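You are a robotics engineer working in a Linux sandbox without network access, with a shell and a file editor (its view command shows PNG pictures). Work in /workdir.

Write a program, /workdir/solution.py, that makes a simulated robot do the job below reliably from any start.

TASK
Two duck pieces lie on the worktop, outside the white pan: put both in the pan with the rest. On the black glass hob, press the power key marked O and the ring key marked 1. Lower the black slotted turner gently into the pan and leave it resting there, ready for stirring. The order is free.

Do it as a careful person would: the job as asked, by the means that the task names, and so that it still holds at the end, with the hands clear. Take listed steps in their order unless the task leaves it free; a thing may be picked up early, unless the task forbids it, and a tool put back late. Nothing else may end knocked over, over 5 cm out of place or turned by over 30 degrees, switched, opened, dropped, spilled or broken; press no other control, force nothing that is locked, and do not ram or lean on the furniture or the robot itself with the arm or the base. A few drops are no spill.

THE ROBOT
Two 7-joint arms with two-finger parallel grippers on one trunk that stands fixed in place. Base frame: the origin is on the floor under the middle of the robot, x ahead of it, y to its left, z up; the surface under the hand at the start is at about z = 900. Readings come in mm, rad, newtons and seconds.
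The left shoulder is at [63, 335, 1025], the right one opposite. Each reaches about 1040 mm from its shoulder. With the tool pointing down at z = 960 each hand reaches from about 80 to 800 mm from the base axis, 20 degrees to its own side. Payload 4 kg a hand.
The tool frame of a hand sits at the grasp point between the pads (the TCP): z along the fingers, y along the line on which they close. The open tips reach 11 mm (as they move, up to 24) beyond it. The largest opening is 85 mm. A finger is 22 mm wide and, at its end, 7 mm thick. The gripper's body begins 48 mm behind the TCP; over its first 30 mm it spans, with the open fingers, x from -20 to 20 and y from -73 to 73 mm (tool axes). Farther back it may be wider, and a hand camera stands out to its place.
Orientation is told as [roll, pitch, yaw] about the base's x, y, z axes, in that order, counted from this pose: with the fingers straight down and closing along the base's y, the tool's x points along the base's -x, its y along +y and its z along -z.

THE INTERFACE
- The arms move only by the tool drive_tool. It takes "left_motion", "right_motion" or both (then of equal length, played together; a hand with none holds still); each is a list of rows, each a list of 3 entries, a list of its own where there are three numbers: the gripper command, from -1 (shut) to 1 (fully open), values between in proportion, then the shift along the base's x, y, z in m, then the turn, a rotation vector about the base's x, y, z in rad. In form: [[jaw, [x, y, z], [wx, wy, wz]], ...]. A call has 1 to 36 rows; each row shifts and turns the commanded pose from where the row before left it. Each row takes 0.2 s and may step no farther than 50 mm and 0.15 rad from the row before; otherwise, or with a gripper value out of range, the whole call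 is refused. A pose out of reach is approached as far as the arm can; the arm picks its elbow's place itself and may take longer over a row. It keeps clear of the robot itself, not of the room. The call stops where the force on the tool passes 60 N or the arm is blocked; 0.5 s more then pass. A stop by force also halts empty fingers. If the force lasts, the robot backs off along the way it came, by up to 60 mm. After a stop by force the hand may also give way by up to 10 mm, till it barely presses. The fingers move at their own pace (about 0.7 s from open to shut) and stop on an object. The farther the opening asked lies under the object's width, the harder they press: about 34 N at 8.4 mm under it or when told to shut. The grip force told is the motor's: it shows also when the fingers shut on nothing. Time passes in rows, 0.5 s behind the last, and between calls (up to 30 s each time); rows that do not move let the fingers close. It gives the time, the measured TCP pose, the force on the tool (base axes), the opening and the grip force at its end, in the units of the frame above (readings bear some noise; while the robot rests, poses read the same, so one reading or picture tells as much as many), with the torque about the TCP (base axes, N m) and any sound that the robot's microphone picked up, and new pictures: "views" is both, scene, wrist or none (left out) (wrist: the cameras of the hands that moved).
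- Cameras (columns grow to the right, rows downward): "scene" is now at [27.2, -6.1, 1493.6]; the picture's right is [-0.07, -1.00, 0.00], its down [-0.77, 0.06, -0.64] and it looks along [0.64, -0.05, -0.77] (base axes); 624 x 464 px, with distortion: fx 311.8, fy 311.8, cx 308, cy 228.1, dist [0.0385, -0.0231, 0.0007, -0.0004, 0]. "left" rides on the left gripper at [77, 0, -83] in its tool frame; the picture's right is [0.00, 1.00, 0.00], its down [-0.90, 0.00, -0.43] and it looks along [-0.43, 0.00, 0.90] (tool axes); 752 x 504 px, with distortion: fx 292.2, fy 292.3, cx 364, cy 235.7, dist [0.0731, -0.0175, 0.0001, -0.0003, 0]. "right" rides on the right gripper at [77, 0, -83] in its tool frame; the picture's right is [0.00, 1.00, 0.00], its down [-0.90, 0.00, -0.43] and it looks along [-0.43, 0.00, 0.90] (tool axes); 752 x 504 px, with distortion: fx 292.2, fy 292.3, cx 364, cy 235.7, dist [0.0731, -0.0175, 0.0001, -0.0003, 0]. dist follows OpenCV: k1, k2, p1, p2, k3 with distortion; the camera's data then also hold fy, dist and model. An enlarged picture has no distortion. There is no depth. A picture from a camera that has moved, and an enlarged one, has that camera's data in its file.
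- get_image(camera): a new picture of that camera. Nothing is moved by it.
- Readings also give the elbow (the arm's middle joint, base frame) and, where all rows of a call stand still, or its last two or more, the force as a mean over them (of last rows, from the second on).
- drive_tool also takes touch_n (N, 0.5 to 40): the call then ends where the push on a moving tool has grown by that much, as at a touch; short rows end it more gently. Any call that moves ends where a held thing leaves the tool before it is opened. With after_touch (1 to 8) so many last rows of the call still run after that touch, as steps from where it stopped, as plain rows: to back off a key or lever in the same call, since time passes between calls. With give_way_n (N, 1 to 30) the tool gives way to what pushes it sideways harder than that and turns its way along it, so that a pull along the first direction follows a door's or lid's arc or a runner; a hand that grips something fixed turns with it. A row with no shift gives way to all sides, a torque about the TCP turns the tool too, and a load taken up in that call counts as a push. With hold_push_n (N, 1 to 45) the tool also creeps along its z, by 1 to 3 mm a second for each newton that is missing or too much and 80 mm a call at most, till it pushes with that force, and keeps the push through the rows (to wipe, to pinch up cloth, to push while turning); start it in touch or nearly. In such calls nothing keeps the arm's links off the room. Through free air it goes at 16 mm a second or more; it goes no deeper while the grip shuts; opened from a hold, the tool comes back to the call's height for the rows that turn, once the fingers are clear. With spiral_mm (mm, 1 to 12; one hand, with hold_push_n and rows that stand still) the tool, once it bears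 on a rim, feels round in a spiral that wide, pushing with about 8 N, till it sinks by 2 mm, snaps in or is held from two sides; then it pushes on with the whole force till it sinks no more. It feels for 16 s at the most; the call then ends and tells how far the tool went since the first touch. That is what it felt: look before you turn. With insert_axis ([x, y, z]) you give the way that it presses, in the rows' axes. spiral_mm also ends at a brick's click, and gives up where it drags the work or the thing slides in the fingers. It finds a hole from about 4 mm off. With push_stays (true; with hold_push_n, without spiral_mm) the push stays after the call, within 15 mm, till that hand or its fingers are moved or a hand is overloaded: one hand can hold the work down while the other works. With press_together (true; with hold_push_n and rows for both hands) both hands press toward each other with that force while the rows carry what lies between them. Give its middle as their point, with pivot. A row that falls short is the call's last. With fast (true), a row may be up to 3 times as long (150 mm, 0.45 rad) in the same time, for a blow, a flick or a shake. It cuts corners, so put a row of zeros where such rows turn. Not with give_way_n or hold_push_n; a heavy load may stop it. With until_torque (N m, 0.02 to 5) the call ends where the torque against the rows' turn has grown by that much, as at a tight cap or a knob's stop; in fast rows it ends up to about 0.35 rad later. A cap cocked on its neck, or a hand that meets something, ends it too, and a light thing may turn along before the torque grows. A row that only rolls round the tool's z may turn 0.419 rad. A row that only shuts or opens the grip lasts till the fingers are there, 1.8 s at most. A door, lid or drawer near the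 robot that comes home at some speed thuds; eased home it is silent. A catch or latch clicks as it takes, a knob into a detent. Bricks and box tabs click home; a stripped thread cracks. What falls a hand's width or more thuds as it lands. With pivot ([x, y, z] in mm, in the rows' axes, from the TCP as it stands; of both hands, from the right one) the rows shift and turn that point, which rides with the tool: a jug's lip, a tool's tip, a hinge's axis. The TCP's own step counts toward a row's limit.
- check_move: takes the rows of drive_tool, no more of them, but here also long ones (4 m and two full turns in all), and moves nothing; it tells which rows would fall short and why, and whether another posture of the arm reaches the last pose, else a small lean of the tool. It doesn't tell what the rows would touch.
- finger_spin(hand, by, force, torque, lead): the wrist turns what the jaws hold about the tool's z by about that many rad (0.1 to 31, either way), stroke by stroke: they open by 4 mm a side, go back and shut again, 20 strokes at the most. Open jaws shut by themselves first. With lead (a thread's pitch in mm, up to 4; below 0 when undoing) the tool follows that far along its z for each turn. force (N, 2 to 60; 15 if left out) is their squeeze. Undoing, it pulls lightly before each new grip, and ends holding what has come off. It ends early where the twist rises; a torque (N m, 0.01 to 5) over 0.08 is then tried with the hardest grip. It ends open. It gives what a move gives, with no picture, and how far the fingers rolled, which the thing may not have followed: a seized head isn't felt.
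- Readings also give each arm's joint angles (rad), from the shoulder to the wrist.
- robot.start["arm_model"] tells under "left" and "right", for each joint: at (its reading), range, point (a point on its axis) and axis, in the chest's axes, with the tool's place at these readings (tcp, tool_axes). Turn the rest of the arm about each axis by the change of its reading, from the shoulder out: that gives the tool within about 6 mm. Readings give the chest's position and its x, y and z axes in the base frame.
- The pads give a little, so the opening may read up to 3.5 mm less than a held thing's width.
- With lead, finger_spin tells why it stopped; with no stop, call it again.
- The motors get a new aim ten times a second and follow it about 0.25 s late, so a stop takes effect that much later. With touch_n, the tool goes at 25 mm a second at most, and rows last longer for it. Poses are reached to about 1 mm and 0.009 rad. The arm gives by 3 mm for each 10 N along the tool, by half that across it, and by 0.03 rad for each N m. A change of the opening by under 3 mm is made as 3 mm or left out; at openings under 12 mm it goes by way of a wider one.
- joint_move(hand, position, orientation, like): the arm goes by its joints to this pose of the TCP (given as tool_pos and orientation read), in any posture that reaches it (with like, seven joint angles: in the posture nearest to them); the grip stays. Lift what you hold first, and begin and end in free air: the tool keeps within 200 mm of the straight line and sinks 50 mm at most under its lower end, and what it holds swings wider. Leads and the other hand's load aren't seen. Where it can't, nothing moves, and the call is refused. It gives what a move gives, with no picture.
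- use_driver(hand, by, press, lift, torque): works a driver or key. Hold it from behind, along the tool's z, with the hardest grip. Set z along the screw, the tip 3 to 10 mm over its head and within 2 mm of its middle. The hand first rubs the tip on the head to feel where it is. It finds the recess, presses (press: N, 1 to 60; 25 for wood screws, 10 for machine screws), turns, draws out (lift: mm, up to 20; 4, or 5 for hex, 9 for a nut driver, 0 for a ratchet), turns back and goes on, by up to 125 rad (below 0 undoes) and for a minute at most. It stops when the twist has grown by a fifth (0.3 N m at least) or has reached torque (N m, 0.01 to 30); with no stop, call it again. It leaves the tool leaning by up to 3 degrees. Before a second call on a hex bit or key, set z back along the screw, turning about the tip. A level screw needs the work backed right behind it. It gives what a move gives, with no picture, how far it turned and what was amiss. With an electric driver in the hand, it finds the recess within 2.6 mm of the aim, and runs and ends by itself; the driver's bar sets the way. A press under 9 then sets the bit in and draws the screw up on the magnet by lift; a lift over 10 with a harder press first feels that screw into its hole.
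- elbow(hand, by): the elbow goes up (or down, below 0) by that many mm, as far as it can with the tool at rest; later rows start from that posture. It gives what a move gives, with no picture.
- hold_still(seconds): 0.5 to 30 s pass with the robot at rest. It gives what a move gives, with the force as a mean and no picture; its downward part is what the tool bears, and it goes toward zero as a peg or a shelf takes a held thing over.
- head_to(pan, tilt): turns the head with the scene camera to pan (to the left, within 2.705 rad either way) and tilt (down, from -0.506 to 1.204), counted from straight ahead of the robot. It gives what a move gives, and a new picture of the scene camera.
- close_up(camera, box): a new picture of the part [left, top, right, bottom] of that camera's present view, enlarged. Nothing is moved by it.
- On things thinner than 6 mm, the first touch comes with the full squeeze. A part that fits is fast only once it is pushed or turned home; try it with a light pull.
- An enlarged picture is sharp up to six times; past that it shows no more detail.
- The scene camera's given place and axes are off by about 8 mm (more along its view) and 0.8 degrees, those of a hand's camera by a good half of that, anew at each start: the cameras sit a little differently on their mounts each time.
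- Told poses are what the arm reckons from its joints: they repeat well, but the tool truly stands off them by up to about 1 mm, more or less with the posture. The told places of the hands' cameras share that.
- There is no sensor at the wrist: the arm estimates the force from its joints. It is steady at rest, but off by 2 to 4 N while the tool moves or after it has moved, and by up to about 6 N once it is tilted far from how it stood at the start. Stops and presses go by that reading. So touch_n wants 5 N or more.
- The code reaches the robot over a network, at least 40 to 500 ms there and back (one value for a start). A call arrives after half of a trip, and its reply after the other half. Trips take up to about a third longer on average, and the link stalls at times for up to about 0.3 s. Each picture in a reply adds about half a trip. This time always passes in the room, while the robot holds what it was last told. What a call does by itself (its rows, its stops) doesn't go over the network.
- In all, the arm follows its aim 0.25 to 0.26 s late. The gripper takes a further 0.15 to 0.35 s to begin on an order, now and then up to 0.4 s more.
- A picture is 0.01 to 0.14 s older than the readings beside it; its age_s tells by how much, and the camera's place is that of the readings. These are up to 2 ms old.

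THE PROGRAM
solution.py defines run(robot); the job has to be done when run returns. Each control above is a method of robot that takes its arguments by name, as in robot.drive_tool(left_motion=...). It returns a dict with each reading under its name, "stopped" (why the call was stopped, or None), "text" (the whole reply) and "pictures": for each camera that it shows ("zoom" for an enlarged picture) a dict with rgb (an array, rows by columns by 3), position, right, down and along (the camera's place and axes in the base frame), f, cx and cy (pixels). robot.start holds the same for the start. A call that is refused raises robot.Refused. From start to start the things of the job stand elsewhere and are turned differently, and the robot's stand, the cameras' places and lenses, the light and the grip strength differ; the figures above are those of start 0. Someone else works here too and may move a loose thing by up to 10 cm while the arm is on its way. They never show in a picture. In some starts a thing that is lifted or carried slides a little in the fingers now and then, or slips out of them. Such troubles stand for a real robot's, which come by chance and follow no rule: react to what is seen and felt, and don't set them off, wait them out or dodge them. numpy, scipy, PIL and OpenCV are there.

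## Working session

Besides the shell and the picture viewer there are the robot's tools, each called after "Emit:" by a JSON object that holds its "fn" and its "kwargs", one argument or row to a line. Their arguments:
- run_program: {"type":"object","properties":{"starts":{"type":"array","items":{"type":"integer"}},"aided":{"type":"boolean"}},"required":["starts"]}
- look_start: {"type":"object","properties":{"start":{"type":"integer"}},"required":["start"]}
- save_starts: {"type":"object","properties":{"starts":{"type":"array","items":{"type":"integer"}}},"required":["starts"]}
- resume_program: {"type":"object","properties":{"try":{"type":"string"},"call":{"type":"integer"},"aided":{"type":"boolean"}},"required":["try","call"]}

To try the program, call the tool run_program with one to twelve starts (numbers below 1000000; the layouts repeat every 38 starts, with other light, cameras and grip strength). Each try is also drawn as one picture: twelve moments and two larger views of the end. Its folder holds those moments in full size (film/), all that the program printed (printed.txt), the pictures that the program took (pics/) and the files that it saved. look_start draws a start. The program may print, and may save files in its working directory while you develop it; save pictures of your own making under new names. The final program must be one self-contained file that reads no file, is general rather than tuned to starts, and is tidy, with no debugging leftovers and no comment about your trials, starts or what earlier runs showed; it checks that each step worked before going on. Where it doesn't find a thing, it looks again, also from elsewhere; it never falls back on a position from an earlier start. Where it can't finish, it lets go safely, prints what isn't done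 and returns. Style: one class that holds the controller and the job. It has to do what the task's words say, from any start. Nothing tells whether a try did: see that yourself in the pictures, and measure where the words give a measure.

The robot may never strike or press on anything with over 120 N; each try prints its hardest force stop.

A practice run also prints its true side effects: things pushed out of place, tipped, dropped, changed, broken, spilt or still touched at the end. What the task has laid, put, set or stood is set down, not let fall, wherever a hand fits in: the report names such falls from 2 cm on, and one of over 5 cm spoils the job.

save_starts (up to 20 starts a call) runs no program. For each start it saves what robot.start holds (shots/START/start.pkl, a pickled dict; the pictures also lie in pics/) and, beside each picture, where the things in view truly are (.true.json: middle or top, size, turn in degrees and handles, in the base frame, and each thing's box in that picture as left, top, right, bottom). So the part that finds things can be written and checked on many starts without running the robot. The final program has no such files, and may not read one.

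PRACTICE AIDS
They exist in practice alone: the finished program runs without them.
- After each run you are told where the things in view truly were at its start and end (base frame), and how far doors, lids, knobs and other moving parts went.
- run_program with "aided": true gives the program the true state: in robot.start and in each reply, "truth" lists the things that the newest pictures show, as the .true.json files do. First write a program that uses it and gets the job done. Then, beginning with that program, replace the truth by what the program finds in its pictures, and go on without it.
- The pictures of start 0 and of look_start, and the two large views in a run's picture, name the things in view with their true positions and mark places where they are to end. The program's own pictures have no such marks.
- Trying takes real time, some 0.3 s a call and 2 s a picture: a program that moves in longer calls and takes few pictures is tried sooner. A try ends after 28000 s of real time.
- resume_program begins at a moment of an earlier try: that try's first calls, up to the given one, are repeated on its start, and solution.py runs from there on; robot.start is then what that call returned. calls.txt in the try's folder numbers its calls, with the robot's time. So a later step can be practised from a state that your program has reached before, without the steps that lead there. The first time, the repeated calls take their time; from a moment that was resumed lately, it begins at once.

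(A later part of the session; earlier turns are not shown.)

Emit:
{"fn": "run_program", "kwargs": {
  "starts": [72,67,68,45,74,66,3,42,50,57],
  "aided": true
}}

```text
start 72: the program ran to its end; ended at 249 s after 113 calls; force stops 0; side effects: none; picture: runs/016_start72/film.png
truly, at the start (base frame, mm): duck piece middle [358.0, 161.0, 914.0], turned -138.0 degrees; shallow casserole pan middle [785.0, -158.0, 934.0], turned -90.0 degrees; duck piece middle [453.0, -109.0, 912.0], turned 115.0 degrees; hob power key middle [524.0, -40.0, 905.0], slid to -0.0 (shut 0.0, open 2.0); left zone key middle [524.0, -190.0, 905.0], slid to -0.0 (shut 0.0, open 2.0); slotted turner middle [706.0, 175.0, 916.0], turned -3.0 degrees; plus key middle [524.0, -125.0, 905.0], slid to -0.0 (shut 0.0, open 2.0); minus key middle [524.0, -85.0, 905.0], slid to -0.0 (shut 0.0, open 2.0); middle zone key middle [524.0, -245.0, 905.0], slid to -0.0 (shut 0.0, open 2.0); right zone key middle [524.0, -300.0, 905.0], slid to -0.0 (shut 0.0, open 2.0); steel mixing bowl middle [615.0, 350.0, 950.0], turned -90.0 degrees; duck piece middle [684.0, -94.0, 924.0], turned -90.0 degrees; duck piece middle [680.0, -184.0, 921.0], turned -90.0 degrees; duck piece middle [714.0, -55.0, 924.0], turned -90.0 degrees; duck piece middle [706.0, -91.0, 920.0], turned -90.0 degrees; duck piece middle [701.0, -155.0, 919.0], turned -90.0 degrees
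truly, at the end (base frame, mm): duck piece middle [833.0, -174.0, 926.0], turned -122.0 degrees; shallow casserole pan middle [785.0, -158.0, 934.0], turned -90.0 degrees; duck piece middle [773.0, -185.0, 923.0], turned 111.0 degrees; hob power key middle [524.0, -40.0, 905.0], slid to -0.0 (shut 0.0, open 2.0); left zone key middle [524.0, -190.0, 905.0], slid to -0.0 (shut 0.0, open 2.0); slotted turner middle [741.0, -167.0, 954.0], turned 14.0 degrees; measuring jug middle [600.0, 665.0, 972.0], turned -102.0 degrees; wire skimmer middle [676.0, -612.0, 916.0], turned -114.0 degrees; whisk middle [650.0, 520.0, 927.0], turned 178.0 degrees; steel mixing bowl middle [615.0, 350.0, 950.0], turned -90.0 degrees; spoon rest middle [643.0, -375.0, 915.0], turned -89.0 degrees; right zone key middle [524.0, -300.0, 905.0], slid to -0.0 (shut 0.0, open 2.0); kettle switch middle [739.0, 680.0, 938.0], turned to 0.0 degrees (shut 0.0, open 14.0); kettle lid middle [842.0, 639.0, 1115.0], turned to -0.0 degrees (shut 0.0, open 82.0); middle zone key middle [524.0, -245.0, 905.0], slid to -0.0 (shut 0.0, open 2.0); kettle middle [820.0, 621.0, 1014.0], turned -140.0 degrees
truly, parts that move: hob power key slides from 0 (shut) to 2 (open) mm: -0 at the start, -0 to 1.4 on the way, -0 at the end; left zone key slides from 0 (shut) to 2 (open) mm: -0 at the start, -0 to 1.4 on the way, -0 at the end; plus key slides from 0 (shut) to 2 (open) mm: -0 at the start, -0 to -0 on the way, -0 at the end; minus key slides from 0 (shut) to 2 (open) mm: -0 at the start, -0 to -0 on the way, -0 at the end; middle zone key slides from 0 (shut) to 2 (open) mm: -0 at the start, -0 to -0 on the way, -0 at the end; right zone key slides from 0 (shut) to 2 (open) mm: -0 at the start, -0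 to -0 on the way, -0 at the end; kettle switch turns from 0 (shut) to 14 (open) degrees: 0 at the start, 0 to 0 on the way, 0 at the end; kettle lid turns from 0 (shut) to 82 (open) degrees: -0 at the start, -0 to -0 on the way, -0 at the end
All done.

start 67: the program ran to its end; ended at 218 s after 115 calls; force stops 0; side effects: none; picture: runs/016_start67/film.png
truly, at the start (base frame, mm): duck piece middle [283.0, 111.0, 914.0], turned 101.0 degrees; shallow casserole pan middle [785.0, -158.0, 934.0], turned -90.0 degrees; duck piece middle [286.0, -57.0, 912.0], turned -156.0 degrees; hob power key middle [524.0, -40.0, 905.0], slid to -0.0 (shut 0.0, open 2.0); left zone key middle [524.0, -190.0, 905.0], slid to -0.0 (shut 0.0, open 2.0); slotted turner middle [687.0, 186.0, 916.0], turned 5.0 degrees; middle zone key middle [524.0, -245.0, 905.0], slid to -0.0 (shut 0.0, open 2.0); right zone key middle [524.0, -300.0, 905.0], slid to -0.0 (shut 0.0, open 2.0); plus key middle [524.0, -125.0, 905.0], slid to -0.0 (shut 0.0, open 2.0); minus key middle [524.0, -85.0, 905.0], slid to -0.0 (shut 0.0, open 2.0); duck piece middle [680.0, -184.0, 921.0], turned -90.0 degrees; duck piece middle [695.0, -238.0, 921.0], turned -90.0 degrees; spoon rest middle [643.0, -375.0, 915.0], turned -89.0 degrees; duck piece middle [705.0, -201.0, 923.0], turned -90.0 degrees; duck piece middle [701.0, -155.0, 919.0], turned -90.0 degrees; duck piece middle [684.0, -94.0, 924.0], turned -90.0 degrees
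truly, at the end (base frame, mm): duck piece middle [806.0, -196.0, 925.0], turned 32.0 degrees; shallow casserole pan middle [785.0, -158.0, 934.0], turned -90.0 degrees; duck piece middle [766.0, -181.0, 924.0], turned 71.0 degrees; hob power key middle [524.0, -40.0, 905.0], slid to -0.0 (shut 0.0, open 2.0); left zone key middle [524.0, -190.0, 905.0], slid to -0.0 (shut 0.0, open 2.0); slotted turner middle [737.0, -166.0, 955.0], turned 13.0 degrees; measuring jug middle [600.0, 665.0, 972.0], turned -102.0 degrees; wire skimmer middle [676.0, -612.0, 916.0], turned -114.0 degrees; whisk middle [650.0, 520.0, 927.0], turned 178.0 degrees; steel mixing bowl middle [615.0, 350.0, 950.0], turned -90.0 degrees; spoon rest middle [643.0, -375.0, 915.0], turned -89.0 degrees; right zone key middle [524.0, -300.0, 905.0], slid to -0.0 (shut 0.0, open 2.0); kettle switch middle [739.0, 680.0, 938.0], turned to 0.0 degrees (shut 0.0, open 14.0); kettle lid middle [842.0, 639.0, 1115.0], turned to -0.0 degrees (shut 0.0, open 82.0); middle zone key middle [524.0, -245.0, 905.0], slid to -0.0 (shut 0.0, open 2.0); kettle middle [820.0, 621.0, 1014.0], turned -140.0 degrees
truly, parts that move: hob power key slides from 0 (shut) to 2 (open) mm: -0 at the start, -0 to 1.3 on the way, -0 at the end; left zone key slides from 0 (shut) to 2 (open) mm: -0 at the start, -0 to 1.5 on the way, -0 at the end; middle zone key slides from 0 (shut) to 2 (open) mm: -0 at the start, -0 to -0 on the way, -0 at the end; right zone key slides from 0 (shut) to 2 (open) mm: -0 at the start, -0 to -0 on the way, -0 at the end; plus key slides from 0 (shut) to 2 (open) mm: -0 at the start, -0 to -0 on the way, -0 at the end; minus key slides from 0 (shut) to 2 (open) mm: -0 at the start, -0 to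 -0 on the way, -0 at the end; kettle switch turns from 0 (shut) to 14 (open) degrees: 0 at the start, 0 to 0 on the way, 0 at the end; kettle lid turns from 0 (shut) to 82 (open) degrees: -0 at the start, -0 to -0 on the way, -0 at the end
All done.

start 68: the program ran to its end; ended at 500 s after 234 calls; force stops 0; side effects: hob zone2 was pressed out of turn; picture: runs/016_start68/film.png
truly, at the start (base frame, mm): duck piece middle [367.0, -180.0, 914.0], turned 124.0 degrees; shallow casserole pan middle [835.0, -158.0, 934.0], turned -90.0 degrees; duck piece middle [362.0, -274.0, 912.0], turned -40.0 degrees; hob power key middle [574.0, -40.0, 905.0], slid to -0.0 (shut 0.0, open 2.0); left zone key middle [574.0, -190.0, 905.0], slid to -0.0 (shut 0.0, open 2.0); slotted turner middle [627.0, 189.0, 916.0], turned -177.0 degrees; minus key middle [574.0, -85.0, 905.0], slid to -0.0 (shut 0.0, open 2.0); plus key middle [574.0, -125.0, 905.0], slid to -0.0 (shut 0.0, open 2.0); middle zone key middle [574.0, -245.0, 905.0], slid to -0.0 (shut 0.0, open 2.0); right zone key middle [574.0, -300.0, 905.0], slid to -0.0 (shut 0.0, open 2.0); duck piece middle [734.0, -94.0, 924.0], turned -90.0 degrees; duck piece middle [764.0, -55.0, 924.0], turned -90.0 degrees; duck piece middle [756.0, -91.0, 920.0], turned -90.0 degrees; steel mixing bowl middle [665.0, 350.0, 950.0], turned -90.0 degrees; duck piece middle [771.0, -82.0, 920.0], turned -90.0 degrees; duck piece middle [795.0, -46.0, 925.0], turned -90.0 degrees
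truly, at the end (base frame, mm): duck piece middle [846.0, -194.0, 924.0], turned 29.0 degrees; shallow casserole pan middle [835.0, -158.0, 934.0], turned -90.0 degrees; duck piece middle [806.0, -190.0, 922.0], turned -137.0 degrees; hob power key middle [574.0, -40.0, 905.0], slid to -0.0 (shut 0.0, open 2.0); left zone key middle [574.0, -190.0, 905.0], slid to -0.0 (shut 0.0, open 2.0); slotted turner middle [787.0, -168.0, 955.0], turned 13.0 degrees; measuring jug middle [650.0, 665.0, 972.0], turned -102.0 degrees; steel mixing bowl middle [665.0, 350.0, 950.0], turned -90.0 degrees; wire skimmer middle [726.0, -612.0, 916.0], turned -114.0 degrees; whisk middle [700.0, 520.0, 927.0], turned 178.0 degrees; right zone key middle [574.0, -300.0, 905.0], slid to -0.0 (shut 0.0, open 2.0); spoon rest middle [693.0, -375.0, 915.0], turned -89.0 degrees; kettle switch middle [789.0, 680.0, 938.0], turned to 0.0 degrees (shut 0.0, open 14.0); middle zone key middle [574.0, -245.0, 905.0], slid to -0.0 (shut 0.0, open 2.0); top pan drawer unit pan drawer middle [589.0, -400.0, 776.0], slid to 0.0 (shut 0.0, open 635.0)
truly, parts that move: hob power key slides from 0 (shut) to 2 (open) mm: -0 at the start, -0 to 1.5 on the way, -0 at the end; left zone key slides from 0 (shut) to 2 (open) mm: -0 at the start, -0 to 1.3 on the way, -0 at the end; minus key slides from 0 (shut) to 2 (open) mm: -0 at the start, -0 to -0 on the way, -0 at the end; plus key slides from 0 (shut) to 2 (open) mm: -0 at the start, -0 to -0 on the way, -0 at the end; middle zone key slides from 0 (shut) to 2 (open) mm: -0 at the start, -0 to 1.4 on the way, -0 at the end; right zone key slides from 0 (shut) to 2 (open) mm: -0 at the start, -0 to -0 on the way, -0 at the end; kettle switch turns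 from 0 (shut) to 14 (open) degrees: 0 at the start, 0 to 0 on the way, 0 at the end; top pan drawer unit pan drawer slides from 0 (shut) to 635 (open) mm: 0 at the start, 0 to 0 on the way, 0 at the end
Turner: a finger met something on the way down
Turner: the fingers shut at 0 mm
Turner: the fingers shut at 0 mm
Turner: the fingers shut at 0 mm
Turner: the fingers shut at 0 mm
Turner: the fingers shut at 0 mm
Turner: the fingers shut at 0 mm
Not done: the turner laid in the pan

start 45: the program ran to its end; ended at 293 s after 131 calls; force stops 0; side effects: none; picture: runs/016_start45/film.png
truly, at the start (base frame, mm): duck piece middle [251.0, -73.0, 914.0], turned -82.0 degrees; shallow casserole pan middle [785.0, -208.0, 934.0], turned -90.0 degrees; duck piece middle [339.0, -312.0, 912.0], turned -140.0 degrees; hob power key middle [524.0, -90.0, 905.0], slid to -0.0 (shut 0.0, open 2.0); left zone key middle [524.0, -240.0, 905.0], slid to -0.0 (shut 0.0, open 2.0); slotted turner middle [592.0, 131.0, 916.0], turned -173.0 degrees; middle zone key middle [524.0, -295.0, 905.0], slid to -0.0 (shut 0.0, open 2.0); right zone key middle [524.0, -350.0, 905.0], slid to -0.0 (shut 0.0, open 2.0); plus key middle [524.0, -175.0, 905.0], slid to -0.0 (shut 0.0, open 2.0); minus key middle [524.0, -135.0, 905.0], slid to -0.0 (shut 0.0, open 2.0); duck piece middle [680.0, -234.0, 921.0], turned -90.0 degrees; steel mixing bowl middle [615.0, 300.0, 950.0], turned -90.0 degrees; duck piece middle [695.0, -288.0, 921.0], turned -90.0 degrees; spoon rest middle [643.0, -425.0, 915.0], turned -89.0 degrees; duck piece middle [701.0, -205.0, 919.0], turned -90.0 degrees; duck piece middle [684.0, -144.0, 924.0], turned -90.0 degrees
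truly, at the end (base frame, mm): duck piece middle [760.0, -233.0, 924.0], turned -89.0 degrees; shallow casserole pan middle [785.0, -208.0, 934.0], turned -90.0 degrees; duck piece middle [804.0, -239.0, 923.0], turned -90.0 degrees; hob power key middle [524.0, -90.0, 905.0], slid to -0.0 (shut 0.0, open 2.0); left zone key middle [524.0, -240.0, 905.0], slid to -0.0 (shut 0.0, open 2.0); slotted turner middle [738.0, -212.0, 954.0], turned 9.0 degrees; measuring jug middle [600.0, 615.0, 972.0], turned -102.0 degrees; right zone key middle [524.0, -350.0, 905.0], slid to -0.0 (shut 0.0, open 2.0); wire skimmer middle [676.0, -662.0, 916.0], turned -114.0 degrees; spoon rest middle [643.0, -425.0, 915.0], turned -89.0 degrees; whisk middle [650.0, 470.0, 927.0], turned 178.0 degrees; kettle switch middle [739.0, 630.0, 938.0], turned to 0.0 degrees (shut 0.0, open 14.0); steel mixing bowl middle [615.0, 300.0, 950.0], turned -90.0 degrees; middle zone key middle [524.0, -295.0, 905.0], slid to -0.0 (shut 0.0, open 2.0); kettle lid middle [842.0, 589.0, 1115.0], turned to -0.0 degrees (shut 0.0, open 82.0); top pan drawer unit pan drawer middle [539.0, -450.0, 776.0], slid to 0.0 (shut 0.0, open 635.0)
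truly, parts that move: hob power key slides from 0 (shut) to 2 (open) mm: -0 at the start, -0 to 1.5 on the way, -0 at the end; left zone key slides from 0 (shut) to 2 (open) mm: -0 at the start, -0 to 1.4 on the way, -0 at the end; middle zone key slides from 0 (shut) to 2 (open) mm: -0 at the start, -0 to -0 on the way, -0 at the end; right zone key slides from 0 (shut) to 2 (open) mm: -0 at the start, -0 to -0 on the way, -0 at the end; plus key slides from 0 (shut) to 2 (open) mm: -0 at the start, -0 to -0 on the way, -0 at the end; minus key slides from 0 (shut) to 2 (open) mm: -0 at the start, -0 to -0 on the way, -0 at the end; kettle switch turns from 0 (shut) to 14 (open) degrees: 0 at the start, 0 to 0 on the way, 0 at the end; kettle lid turns from 0 (shut) to 82 (open) degrees: -0 at the start, -0 to -0 on the way, -0 at the end
All done.

start 74: the program ran to its end; ended at 250 s after 125 calls; force stops 0; side effects: none; picture: runs/016_start74/film.png
truly, at the start (base frame, mm): duck piece middle [375.0, 220.0, 914.0], turned -175.0 degrees; shallow casserole pan middle [785.0, -208.0, 934.0], turned -90.0 degrees; duck piece middle [429.0, -203.0, 912.0], turned -47.0 degrees; hob power key middle [524.0, -90.0, 905.0], slid to -0.0 (shut 0.0, open 2.0); left zone key middle [524.0, -240.0, 905.0], slid to -0.0 (shut 0.0, open 2.0); slotted turner middle [746.0, 40.0, 916.0], turned 177.0 degrees; plus key middle [524.0, -175.0, 905.0], slid to -0.0 (shut 0.0, open 2.0); minus key middle [524.0, -135.0, 905.0], slid to -0.0 (shut 0.0, open 2.0); steel mixing bowl middle [615.0, 300.0, 950.0], turned -90.0 degrees; middle zone key middle [524.0, -295.0, 905.0], slid to -0.0 (shut 0.0, open 2.0); right zone key middle [524.0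, -350.0, 905.0], slid to -0.0 (shut 0.0, open 2.0); top drawer unit drawer middle [540.0, 250.0, 777.0], slid to 0.0 (shut 0.0, open 635.0)
truly, at the end (base frame, mm): duck piece middle [810.0, -233.0, 926.0], turned -124.0 degrees; shallow casserole pan middle [785.0, -208.0, 934.0], turned -90.0 degrees; duck piece middle [755.0, -230.0, 922.0], turned -123.0 degrees; hob power key middle [524.0, -90.0, 905.0], slid to -0.0 (shut 0.0, open 2.0); left zone key middle [524.0, -240.0, 905.0], slid to -0.0 (shut 0.0, open 2.0); slotted turner middle [740.0, -211.0, 954.0], turned 9.0 degrees; measuring jug middle [600.0, 615.0, 972.0], turned -102.0 degrees; right zone key middle [524.0, -350.0, 905.0], slid to -0.0 (shut 0.0, open 2.0); wire skimmer middle [676.0, -662.0, 916.0], turned -114.0 degrees; spoon rest middle [643.0, -425.0, 915.0], turned -89.0 degrees; whisk middle [650.0, 470.0, 927.0], turned 178.0 degrees; kettle switch middle [739.0, 630.0, 938.0], turned to 0.0 degrees (shut 0.0, open 14.0); steel mixing bowl middle [615.0, 300.0, 950.0], turned -90.0 degrees; middle zone key middle [524.0, -295.0, 905.0], slid to -0.0 (shut 0.0, open 2.0); kettle lid middle [842.0, 589.0, 1115.0], turned to -0.0 degrees (shut 0.0, open 82.0); top pan drawer unit pan drawer middle [539.0, -450.0, 776.0], slid to 0.0 (shut 0.0, open 635.0)
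truly, parts that move: hob power key slides from 0 (shut) to 2 (open) mm: -0 at the start, -0 to 1.4 on the way, -0 at the end; left zone key slides from 0 (shut) to 2 (open) mm: -0 at the start, -0 to 1.4 on the way, -0 at the end; plus key slides from 0 (shut) to 2 (open) mm: -0 at the start, -0 to -0 on the way, -0 at the end; minus key slides from 0 (shut) to 2 (open) mm: -0 at the start, -0 to -0 on the way, -0 at the end; middle zone key slides from 0 (shut) to 2 (open) mm: -0 at the start, -0 to -0 on the way, -0 at the end; right zone key slides from 0 (shut) to 2 (open) mm: -0 at the start, -0 to -0 on the way, -0 at the end; top drawer unit drawer slides from 0 (shut) to 635 (open) mm: 0 at the start, 0 to 0 on the way, 0 at the end; kettle switch turns from 0 (shut) to 14 (open) degrees: 0 at the start, 0 to 0 on the way, 0 at the end
All done.

start 66: the program ran to its end; ended at 258 s after 134 calls; force stops 0; side effects: none; picture: runs/016_start66/film.png
truly, at the start (base frame, mm): duck piece middle [367.0, 22.0, 914.0], turned -44.0 degrees; shallow casserole pan middle [785.0, -208.0, 934.0], turned -90.0 degrees; duck piece middle [268.0, -183.0, 912.0], turned -69.0 degrees; hob power key middle [524.0, -90.0, 905.0], slid to -0.0 (shut 0.0, open 2.0); left zone key middle [524.0, -240.0, 905.0], slid to -0.0 (shut 0.0, open 2.0); slotted turner middle [688.0, 123.0, 916.0], turned -2.0 degrees; minus key middle [524.0, -135.0, 905.0], slid to -0.0 (shut 0.0, open 2.0); plus key middle [524.0, -175.0, 905.0], slid to -0.0 (shut 0.0, open 2.0); middle zone key middle [524.0, -295.0, 905.0], slid to -0.0 (shut 0.0, open 2.0); right zone key middle [524.0, -350.0, 905.0], slid to -0.0 (shut 0.0, open 2.0); steel mixing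 bowl middle [615.0, 300.0, 950.0], turned -90.0 degrees
truly, at the end (base frame, mm): duck piece middle [799.0, -239.0, 925.0], turned -99.0 degrees; shallow casserole pan middle [785.0, -208.0, 934.0], turned -90.0 degrees; duck piece middle [760.0, -240.0, 922.0], turned -101.0 degrees; hob power key middle [524.0, -90.0, 905.0], slid to -0.0 (shut 0.0, open 2.0); left zone key middle [524.0, -240.0, 905.0], slid to -0.0 (shut 0.0, open 2.0); slotted turner middle [738.0, -212.0, 954.0], turned 11.0 degrees; measuring jug middle [600.0, 615.0, 972.0], turned -102.0 degrees; right zone key middle [524.0, -350.0, 905.0], slid to -0.0 (shut 0.0, open 2.0); wire skimmer middle [676.0, -662.0, 916.0], turned -114.0 degrees; whisk middle [650.0, 470.0, 927.0], turned 178.0 degrees; spoon rest middle [643.0, -425.0, 915.0], turned -89.0 degrees; kettle switch middle [739.0, 630.0, 938.0], turned to 0.0 degrees (shut 0.0, open 14.0); steel mixing bowl middle [615.0, 300.0, 950.0], turned -90.0 degrees; middle zone key middle [524.0, -295.0, 905.0], slid to -0.0 (shut 0.0, open 2.0); kettle lid middle [842.0, 589.0, 1115.0], turned to -0.0 degrees (shut 0.0, open 82.0); top pan drawer unit pan drawer middle [539.0, -450.0, 776.0], slid to 0.0 (shut 0.0, open 635.0)
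truly, parts that move: hob power key slides from 0 (shut) to 2 (open) mm: -0 at the start, -0 to 1.3 on the way, -0 at the end; left zone key slides from 0 (shut) to 2 (open) mm: -0 at the start, -0 to 0.8 on the way, -0 at the end; minus key slides from 0 (shut) to 2 (open) mm: -0 at the start, -0 to -0 on the way, -0 at the end; plus key slides from 0 (shut) to 2 (open) mm: -0 at the start, -0 to -0 on the way, -0 at the end; middle zone key slides from 0 (shut) to 2 (open) mm: -0 at the start, -0 to -0 on the way, -0 at the end; right zone key slides from 0 (shut) to 2 (open) mm: -0 at the start, -0 to -0 on the way, -0 at the end; kettle switch turns from 0 (shut) to 14 (open) degrees: 0 at the start, 0 to 0 on the way, 0 at the end; kettle lid turns from 0 (shut) to 82 (open) degrees: -0 at the start, -0 to -0 on the way, -0 at the end
Duck piece: it slipped out of the fingers
All done.

start 3: the program ran to its end; ended at 235 s after 115 calls; force stops 0; side effects: none; picture: runs/016_start3/film.png
truly, at the start (base frame, mm): duck piece middle [326.0, -200.0, 914.0], turned -34.0 degrees; shallow casserole pan middle [785.0, -158.0, 934.0], turned -90.0 degrees; duck piece middle [250.0, -244.0, 912.0], turned -105.0 degrees; hob power key middle [524.0, -40.0, 905.0], slid to -0.0 (shut 0.0, open 2.0); left zone key middle [524.0, -190.0, 905.0], slid to -0.0 (shut 0.0, open 2.0); slotted turner middle [658.0, 167.0, 916.0], turned -2.0 degrees; middle zone key middle [524.0, -245.0, 905.0], slid to -0.0 (shut 0.0, open 2.0); right zone key middle [524.0, -300.0, 905.0], slid to -0.0 (shut 0.0, open 2.0); plus key middle [524.0, -125.0, 905.0], slid to -0.0 (shut 0.0, open 2.0); minus key middle [524.0, -85.0, 905.0], slid to -0.0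 (shut 0.0, open 2.0); spoon rest middle [643.0, -375.0, 915.0], turned -89.0 degrees; duck piece middle [680.0, -184.0, 921.0], turned -90.0 degrees; duck piece middle [695.0, -238.0, 921.0], turned -90.0 degrees; duck piece middle [705.0, -201.0, 923.0], turned -90.0 degrees; duck piece middle [719.0, -255.0, 924.0], turned -90.0 degrees; duck piece middle [701.0, -155.0, 919.0], turned -90.0 degrees
truly, at the end (base frame, mm): duck piece middle [797.0, -191.0, 925.0], turned -94.0 degrees; shallow casserole pan middle [785.0, -158.0, 934.0], turned -90.0 degrees; duck piece middle [754.0, -193.0, 922.0], turned -102.0 degrees; hob power key middle [524.0, -40.0, 905.0], slid to -0.0 (shut 0.0, open 2.0); left zone key middle [524.0, -190.0, 905.0], slid to -0.0 (shut 0.0, open 2.0); slotted turner middle [738.0, -170.0, 955.0], turned 14.0 degrees; measuring jug middle [600.0, 665.0, 972.0], turned -102.0 degrees; wire skimmer middle [676.0, -612.0, 916.0], turned -114.0 degrees; whisk middle [650.0, 520.0, 927.0], turned 178.0 degrees; steel mixing bowl middle [615.0, 350.0, 950.0], turned -90.0 degrees; spoon rest middle [643.0, -375.0, 915.0], turned -89.0 degrees; right zone key middle [524.0, -300.0, 905.0], slid to -0.0 (shut 0.0, open 2.0); kettle switch middle [739.0, 680.0, 938.0], turned to 0.0 degrees (shut 0.0, open 14.0); kettle lid middle [842.0, 639.0, 1115.0], turned to -0.0 degrees (shut 0.0, open 82.0); middle zone key middle [524.0, -245.0, 905.0], slid to -0.0 (shut 0.0, open 2.0); kettle middle [820.0, 621.0, 1014.0], turned -140.0 degrees
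truly, parts that move: hob power key slides from 0 (shut) to 2 (open) mm: -0 at the start, -0 to 1.5 on the way, -0 at the end; left zone key slides from 0 (shut) to 2 (open) mm: -0 at the start, -0 to 1.3 on the way, -0 at the end; middle zone key slides from 0 (shut) to 2 (open) mm: -0 at the start, -0 to -0 on the way, -0 at the end; right zone key slides from 0 (shut) to 2 (open) mm: -0 at the start, -0 to -0 on the way, -0 at the end; plus key slides from 0 (shut) to 2 (open) mm: -0 at the start, -0 to -0 on the way, -0 at the end; minus key slides from 0 (shut) to 2 (open) mm: -0 at the start, -0 to -0 on the way, -0 at the end; kettle switch turns from 0 (shut) to 14 (open) degrees: 0 at the start, 0 to 0 on the way, 0 at the end; top pan drawer unit pan drawer slides from 0 (shut) to 635 (open) mm: 0 at the start, 0 to 0 on the way, 0 at the end
All done.

start 42: the program ran to its end; ended at 257 s after 132 calls; force stops 0; side effects: none; picture: runs/016_start42/film.png
truly, at the start (base frame, mm): duck piece middle [274.0, 45.0, 914.0], turned -11.0 degrees; shallow casserole pan middle [786.0, -158.0, 934.0], turned -90.0 degrees; duck piece middle [373.0, -157.0, 912.0], turned 119.0 degrees; hob power key middle [524.0, -40.0, 905.0], slid to -0.0 (shut 0.0, open 2.0); left zone key middle [524.0, -190.0, 905.0], slid to -0.0 (shut 0.0, open 2.0); slotted turner middle [660.0, 140.0, 916.0], turned -178.0 degrees; minus key middle [524.0, -85.0, 905.0], slid to -0.0 (shut 0.0, open 2.0); plus key middle [524.0, -125.0, 905.0], slid to -0.0 (shut 0.0, open 2.0); steel mixing bowl middle [615.0, 350.0, 950.0], turned -90.0 degrees; middle zone key middle [524.0, -245.0, 905.0], slid to -0.0 (shut 0.0, open 2.0); right zone key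 middle [524.0, -300.0, 905.0], slid to -0.0 (shut 0.0, open 2.0)
truly, at the end (base frame, mm): duck piece middle [271.0, 46.0, 914.0], turned -9.0 degrees; shallow casserole pan middle [786.0, -158.0, 934.0], turned -90.0 degrees; duck piece middle [766.0, -185.0, 927.0], turned 119.0 degrees; hob power key middle [524.0, -40.0, 905.0], slid to -0.0 (shut 0.0, open 2.0); left zone key middle [524.0, -190.0, 905.0], slid to -0.0 (shut 0.0, open 2.0); slotted turner middle [739.0, -173.0, 955.0], turned 13.0 degrees; measuring jug middle [600.0, 665.0, 972.0], turned -102.0 degrees; wire skimmer middle [677.0, -612.0, 916.0], turned -114.0 degrees; whisk middle [650.0, 520.0, 927.0], turned 178.0 degrees; steel mixing bowl middle [615.0, 350.0, 950.0], turned -90.0 degrees; spoon rest middle [643.0, -375.0, 915.0], turned -89.0 degrees; right zone key middle [524.0, -300.0, 905.0], slid to -0.0 (shut 0.0, open 2.0); kettle switch middle [739.0, 680.0, 938.0], turned to 0.0 degrees (shut 0.0, open 14.0); kettle lid middle [841.0, 639.0, 1115.0], turned to -0.0 degrees (shut 0.0, open 82.0); middle zone key middle [524.0, -245.0, 905.0], slid to -0.0 (shut 0.0, open 2.0); kettle middle [820.0, 621.0, 1014.0], turned -140.0 degrees
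truly, parts that move: hob power key slides from 0 (shut) to 2 (open) mm: -0 at the start, -0 to 1.4 on the way, -0 at the end; left zone key slides from 0 (shut) to 2 (open) mm: -0 at the start, -0 to 1.4 on the way, -0 at the end; minus key slides from 0 (shut) to 2 (open) mm: -0 at the start, -0 to -0 on the way, -0 at the end; plus key slides from 0 (shut) to 2 (open) mm: -0 at the start, -0 to -0 on the way, -0 at the end; middle zone key slides from 0 (shut) to 2 (open) mm: -0 at the start, -0 to -0 on the way, -0 at the end; right zone key slides from 0 (shut) to 2 (open) mm: -0 at the start, -0 to -0 on the way, -0 at the end; kettle switch turns from 0 (shut) to 14 (open) degrees: 0 at the start, 0 to 0 on the way, 0 at the end; kettle lid turns from 0 (shut) to 82 (open) degrees: -0 at the start, -0 to -0 on the way, -0 at the end
Turner: the fingers shut at 0 mm
Not done: the duck pieces put in the pan

start 50: the program ran to its end; ended at 215 s after 113 calls; force stops 0; side effects: none; picture: runs/016_start50/film.png
truly, at the start (base frame, mm): duck piece middle [332.0, -29.0, 914.0], turned 45.0 degrees; shallow casserole pan middle [785.0, -208.0, 934.0], turned -90.0 degrees; duck piece middle [263.0, -159.0, 912.0], turned 159.0 degrees; hob power key middle [524.0, -90.0, 905.0], slid to -0.0 (shut 0.0, open 2.0); left zone key middle [524.0, -240.0, 905.0], slid to -0.0 (shut 0.0, open 2.0); slotted turner middle [572.0, 113.0, 916.0], turned 7.0 degrees; minus key middle [524.0, -135.0, 905.0], slid to -0.0 (shut 0.0, open 2.0); plus key middle [524.0, -175.0, 905.0], slid to -0.0 (shut 0.0, open 2.0); middle zone key middle [524.0, -295.0, 905.0], slid to -0.0 (shut 0.0, open 2.0); right zone key middle [524.0, -350.0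, 905.0], slid to -0.0 (shut 0.0, open 2.0); steel mixing bowl middle [615.0, 300.0, 950.0], turned -90.0 degrees; duck piece middle [684.0, -144.0, 924.0], turned -90.0 degrees; duck piece middle [713.0, -105.0, 924.0], turned -90.0 degrees; duck piece middle [706.0, -141.0, 920.0], turned -90.0 degrees; duck piece middle [721.0, -132.0, 920.0], turned -90.0 degrees; duck piece middle [745.0, -96.0, 925.0], turned -90.0 degrees
truly, at the end (base frame, mm): duck piece middle [820.0, -230.0, 927.0], turned 73.0 degrees; shallow casserole pan middle [785.0, -208.0, 934.0], turned -90.0 degrees; duck piece middle [776.0, -238.0, 922.0], turned 89.0 degrees; hob power key middle [524.0, -90.0, 905.0], slid to -0.0 (shut 0.0, open 2.0); left zone key middle [524.0, -240.0, 905.0], slid to -0.0 (shut 0.0, open 2.0); slotted turner middle [736.0, -206.0, 956.0], turned 11.0 degrees; measuring jug middle [600.0, 615.0, 972.0], turned -102.0 degrees; right zone key middle [524.0, -350.0, 905.0], slid to -0.0 (shut 0.0, open 2.0); wire skimmer middle [676.0, -662.0, 916.0], turned -114.0 degrees; whisk middle [650.0, 470.0, 927.0], turned 178.0 degrees; spoon rest middle [643.0, -425.0, 915.0], turned -89.0 degrees; kettle switch middle [739.0, 630.0, 938.0], turned to 0.0 degrees (shut 0.0, open 14.0); steel mixing bowl middle [615.0, 300.0, 950.0], turned -90.0 degrees; middle zone key middle [524.0, -295.0, 905.0], slid to -0.0 (shut 0.0, open 2.0); kettle lid middle [842.0, 589.0, 1115.0], turned to -0.0 degrees (shut 0.0, open 82.0); top pan drawer unit pan drawer middle [539.0, -450.0, 776.0], slid to 0.0 (shut 0.0, open 635.0)
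truly, parts that move: hob power key slides from 0 (shut) to 2 (open) mm: -0 at the start, -0 to 1.4 on the way, -0 at the end; left zone key slides from 0 (shut) to 2 (open) mm: -0 at the start, -0 to 1.4 on the way, -0 at the end; minus key slides from 0 (shut) to 2 (open) mm: -0 at the start, -0 to -0 on the way, -0 at the end; plus key slides from 0 (shut) to 2 (open) mm: -0 at the start, -0 to -0 on the way, -0 at the end; middle zone key slides from 0 (shut) to 2 (open) mm: -0 at the start, -0 to -0 on the way, -0 at the end; right zone key slides from 0 (shut) to 2 (open) mm: -0 at the start, -0 to -0 on the way, -0 at the end; kettle switch turns from 0 (shut) to 14 (open) degrees: 0 at the start, 0 to 0 on the way, 0 at the end; top pan drawer unit pan drawer slides from 0 (shut) to 635 (open) mm: 0 at the start, 0 to 0 on the way, 0 at the end
All done.

start 57: the program ran to its end; ended at 258 s after 127 calls; force stops 0; side effects: none; picture: runs/016_start57/film.png
truly, at the start (base frame, mm): duck piece middle [434.0, 4.0, 914.0], turned -8.0 degrees; shallow casserole pan middle [785.0, -108.0, 934.0], turned -90.0 degrees; duck piece middle [250.0, -230.0, 912.0], turned 81.0 degrees; hob power key middle [524.0, 10.0, 905.0], slid to -0.0 (shut 0.0, open 2.0); left zone key middle [524.0, -140.0, 905.0], slid to -0.0 (shut 0.0, open 2.0); slotted turner middle [606.0, 166.0, 916.0], turned 4.0 degrees; middle zone key middle [524.0, -195.0, 905.0], slid to -0.0 (shut 0.0, open 2.0); right zone key middle [524.0, -250.0, 905.0], slid to -0.0 (shut 0.0, open 2.0); plus key middle [524.0, -75.0, 905.0], slid to -0.0 (shut 0.0, open 2.0); minus key middle [524.0, -35.0, 905.0], slid to -0.0 (shut 0.0, open 2.0); duck piece middle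 [680.0, -134.0, 921.0], turned -90.0 degrees; spoon rest middle [643.0, -325.0, 915.0], turned -89.0 degrees; duck piece middle [695.0, -188.0, 921.0], turned -90.0 degrees; duck piece middle [705.0, -151.0, 923.0], turned -90.0 degrees; duck piece middle [701.0, -105.0, 919.0], turned -90.0 degrees; duck piece middle [719.0, -205.0, 924.0], turned -90.0 degrees
truly, at the end (base frame, mm): duck piece middle [766.0, -142.0, 924.0], turned 39.0 degrees; shallow casserole pan middle [785.0, -108.0, 934.0], turned -90.0 degrees; duck piece middle [744.0, -103.0, 924.0], turned 50.0 degrees; hob power key middle [524.0, 10.0, 905.0], slid to -0.0 (shut 0.0, open 2.0); left zone key middle [524.0, -140.0, 905.0], slid to -0.0 (shut 0.0, open 2.0); slotted turner middle [740.0, -124.0, 955.0], turned 18.0 degrees; measuring jug middle [600.0, 715.0, 972.0], turned -102.0 degrees; steel mixing bowl middle [615.0, 400.0, 950.0], turned -90.0 degrees; whisk middle [650.0, 570.0, 927.0], turned 178.0 degrees; wire skimmer middle [676.0, -562.0, 916.0], turned -114.0 degrees; spoon rest middle [643.0, -325.0, 915.0], turned -89.0 degrees; right zone key middle [524.0, -250.0, 905.0], slid to -0.0 (shut 0.0, open 2.0); trivet middle [600.0, -850.0, 909.0], turned -90.0 degrees; kettle middle [820.0, 671.0, 1014.0], turned -140.0 degrees; top drawer unit drawer middle [540.0, 350.0, 777.0], slid to 0.0 (shut 0.0, open 635.0); top pan drawer unit pan drawer middle [539.0, -350.0, 776.0], slid to 0.0 (shut 0.0, open 635.0)
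truly, parts that move: hob power key slides from 0 (shut) to 2 (open) mm: -0 at the start, -0 to 1.5 on the way, -0 at the end; left zone key slides from 0 (shut) to 2 (open) mm: -0 at the start, -0 to 1.4 on the way, -0 at the end; middle zone key slides from 0 (shut) to 2 (open) mm: -0 at the start, -0 to -0 on the way, -0 at the end; right zone key slides from 0 (shut) to 2 (open) mm: -0 at the start, -0 to -0 on the way, -0 at the end; plus key slides from 0 (shut) to 2 (open) mm: -0 at the start, -0 to -0 on the way, -0 at the end; minus key slides from 0 (shut) to 2 (open) mm: -0 at the start, -0 to -0 on the way, -0 at the end; kettle switch turns from 0 (shut) to 14 (open) degrees: 0 at the start, 0 to 0 on the way, 0 at the end; kettle lid turns from 0 (shut) to 82 (open) degrees: -0 at the start, -0 to -0 on the way, -0 at the end
Not done: the turner laid in the pan
```

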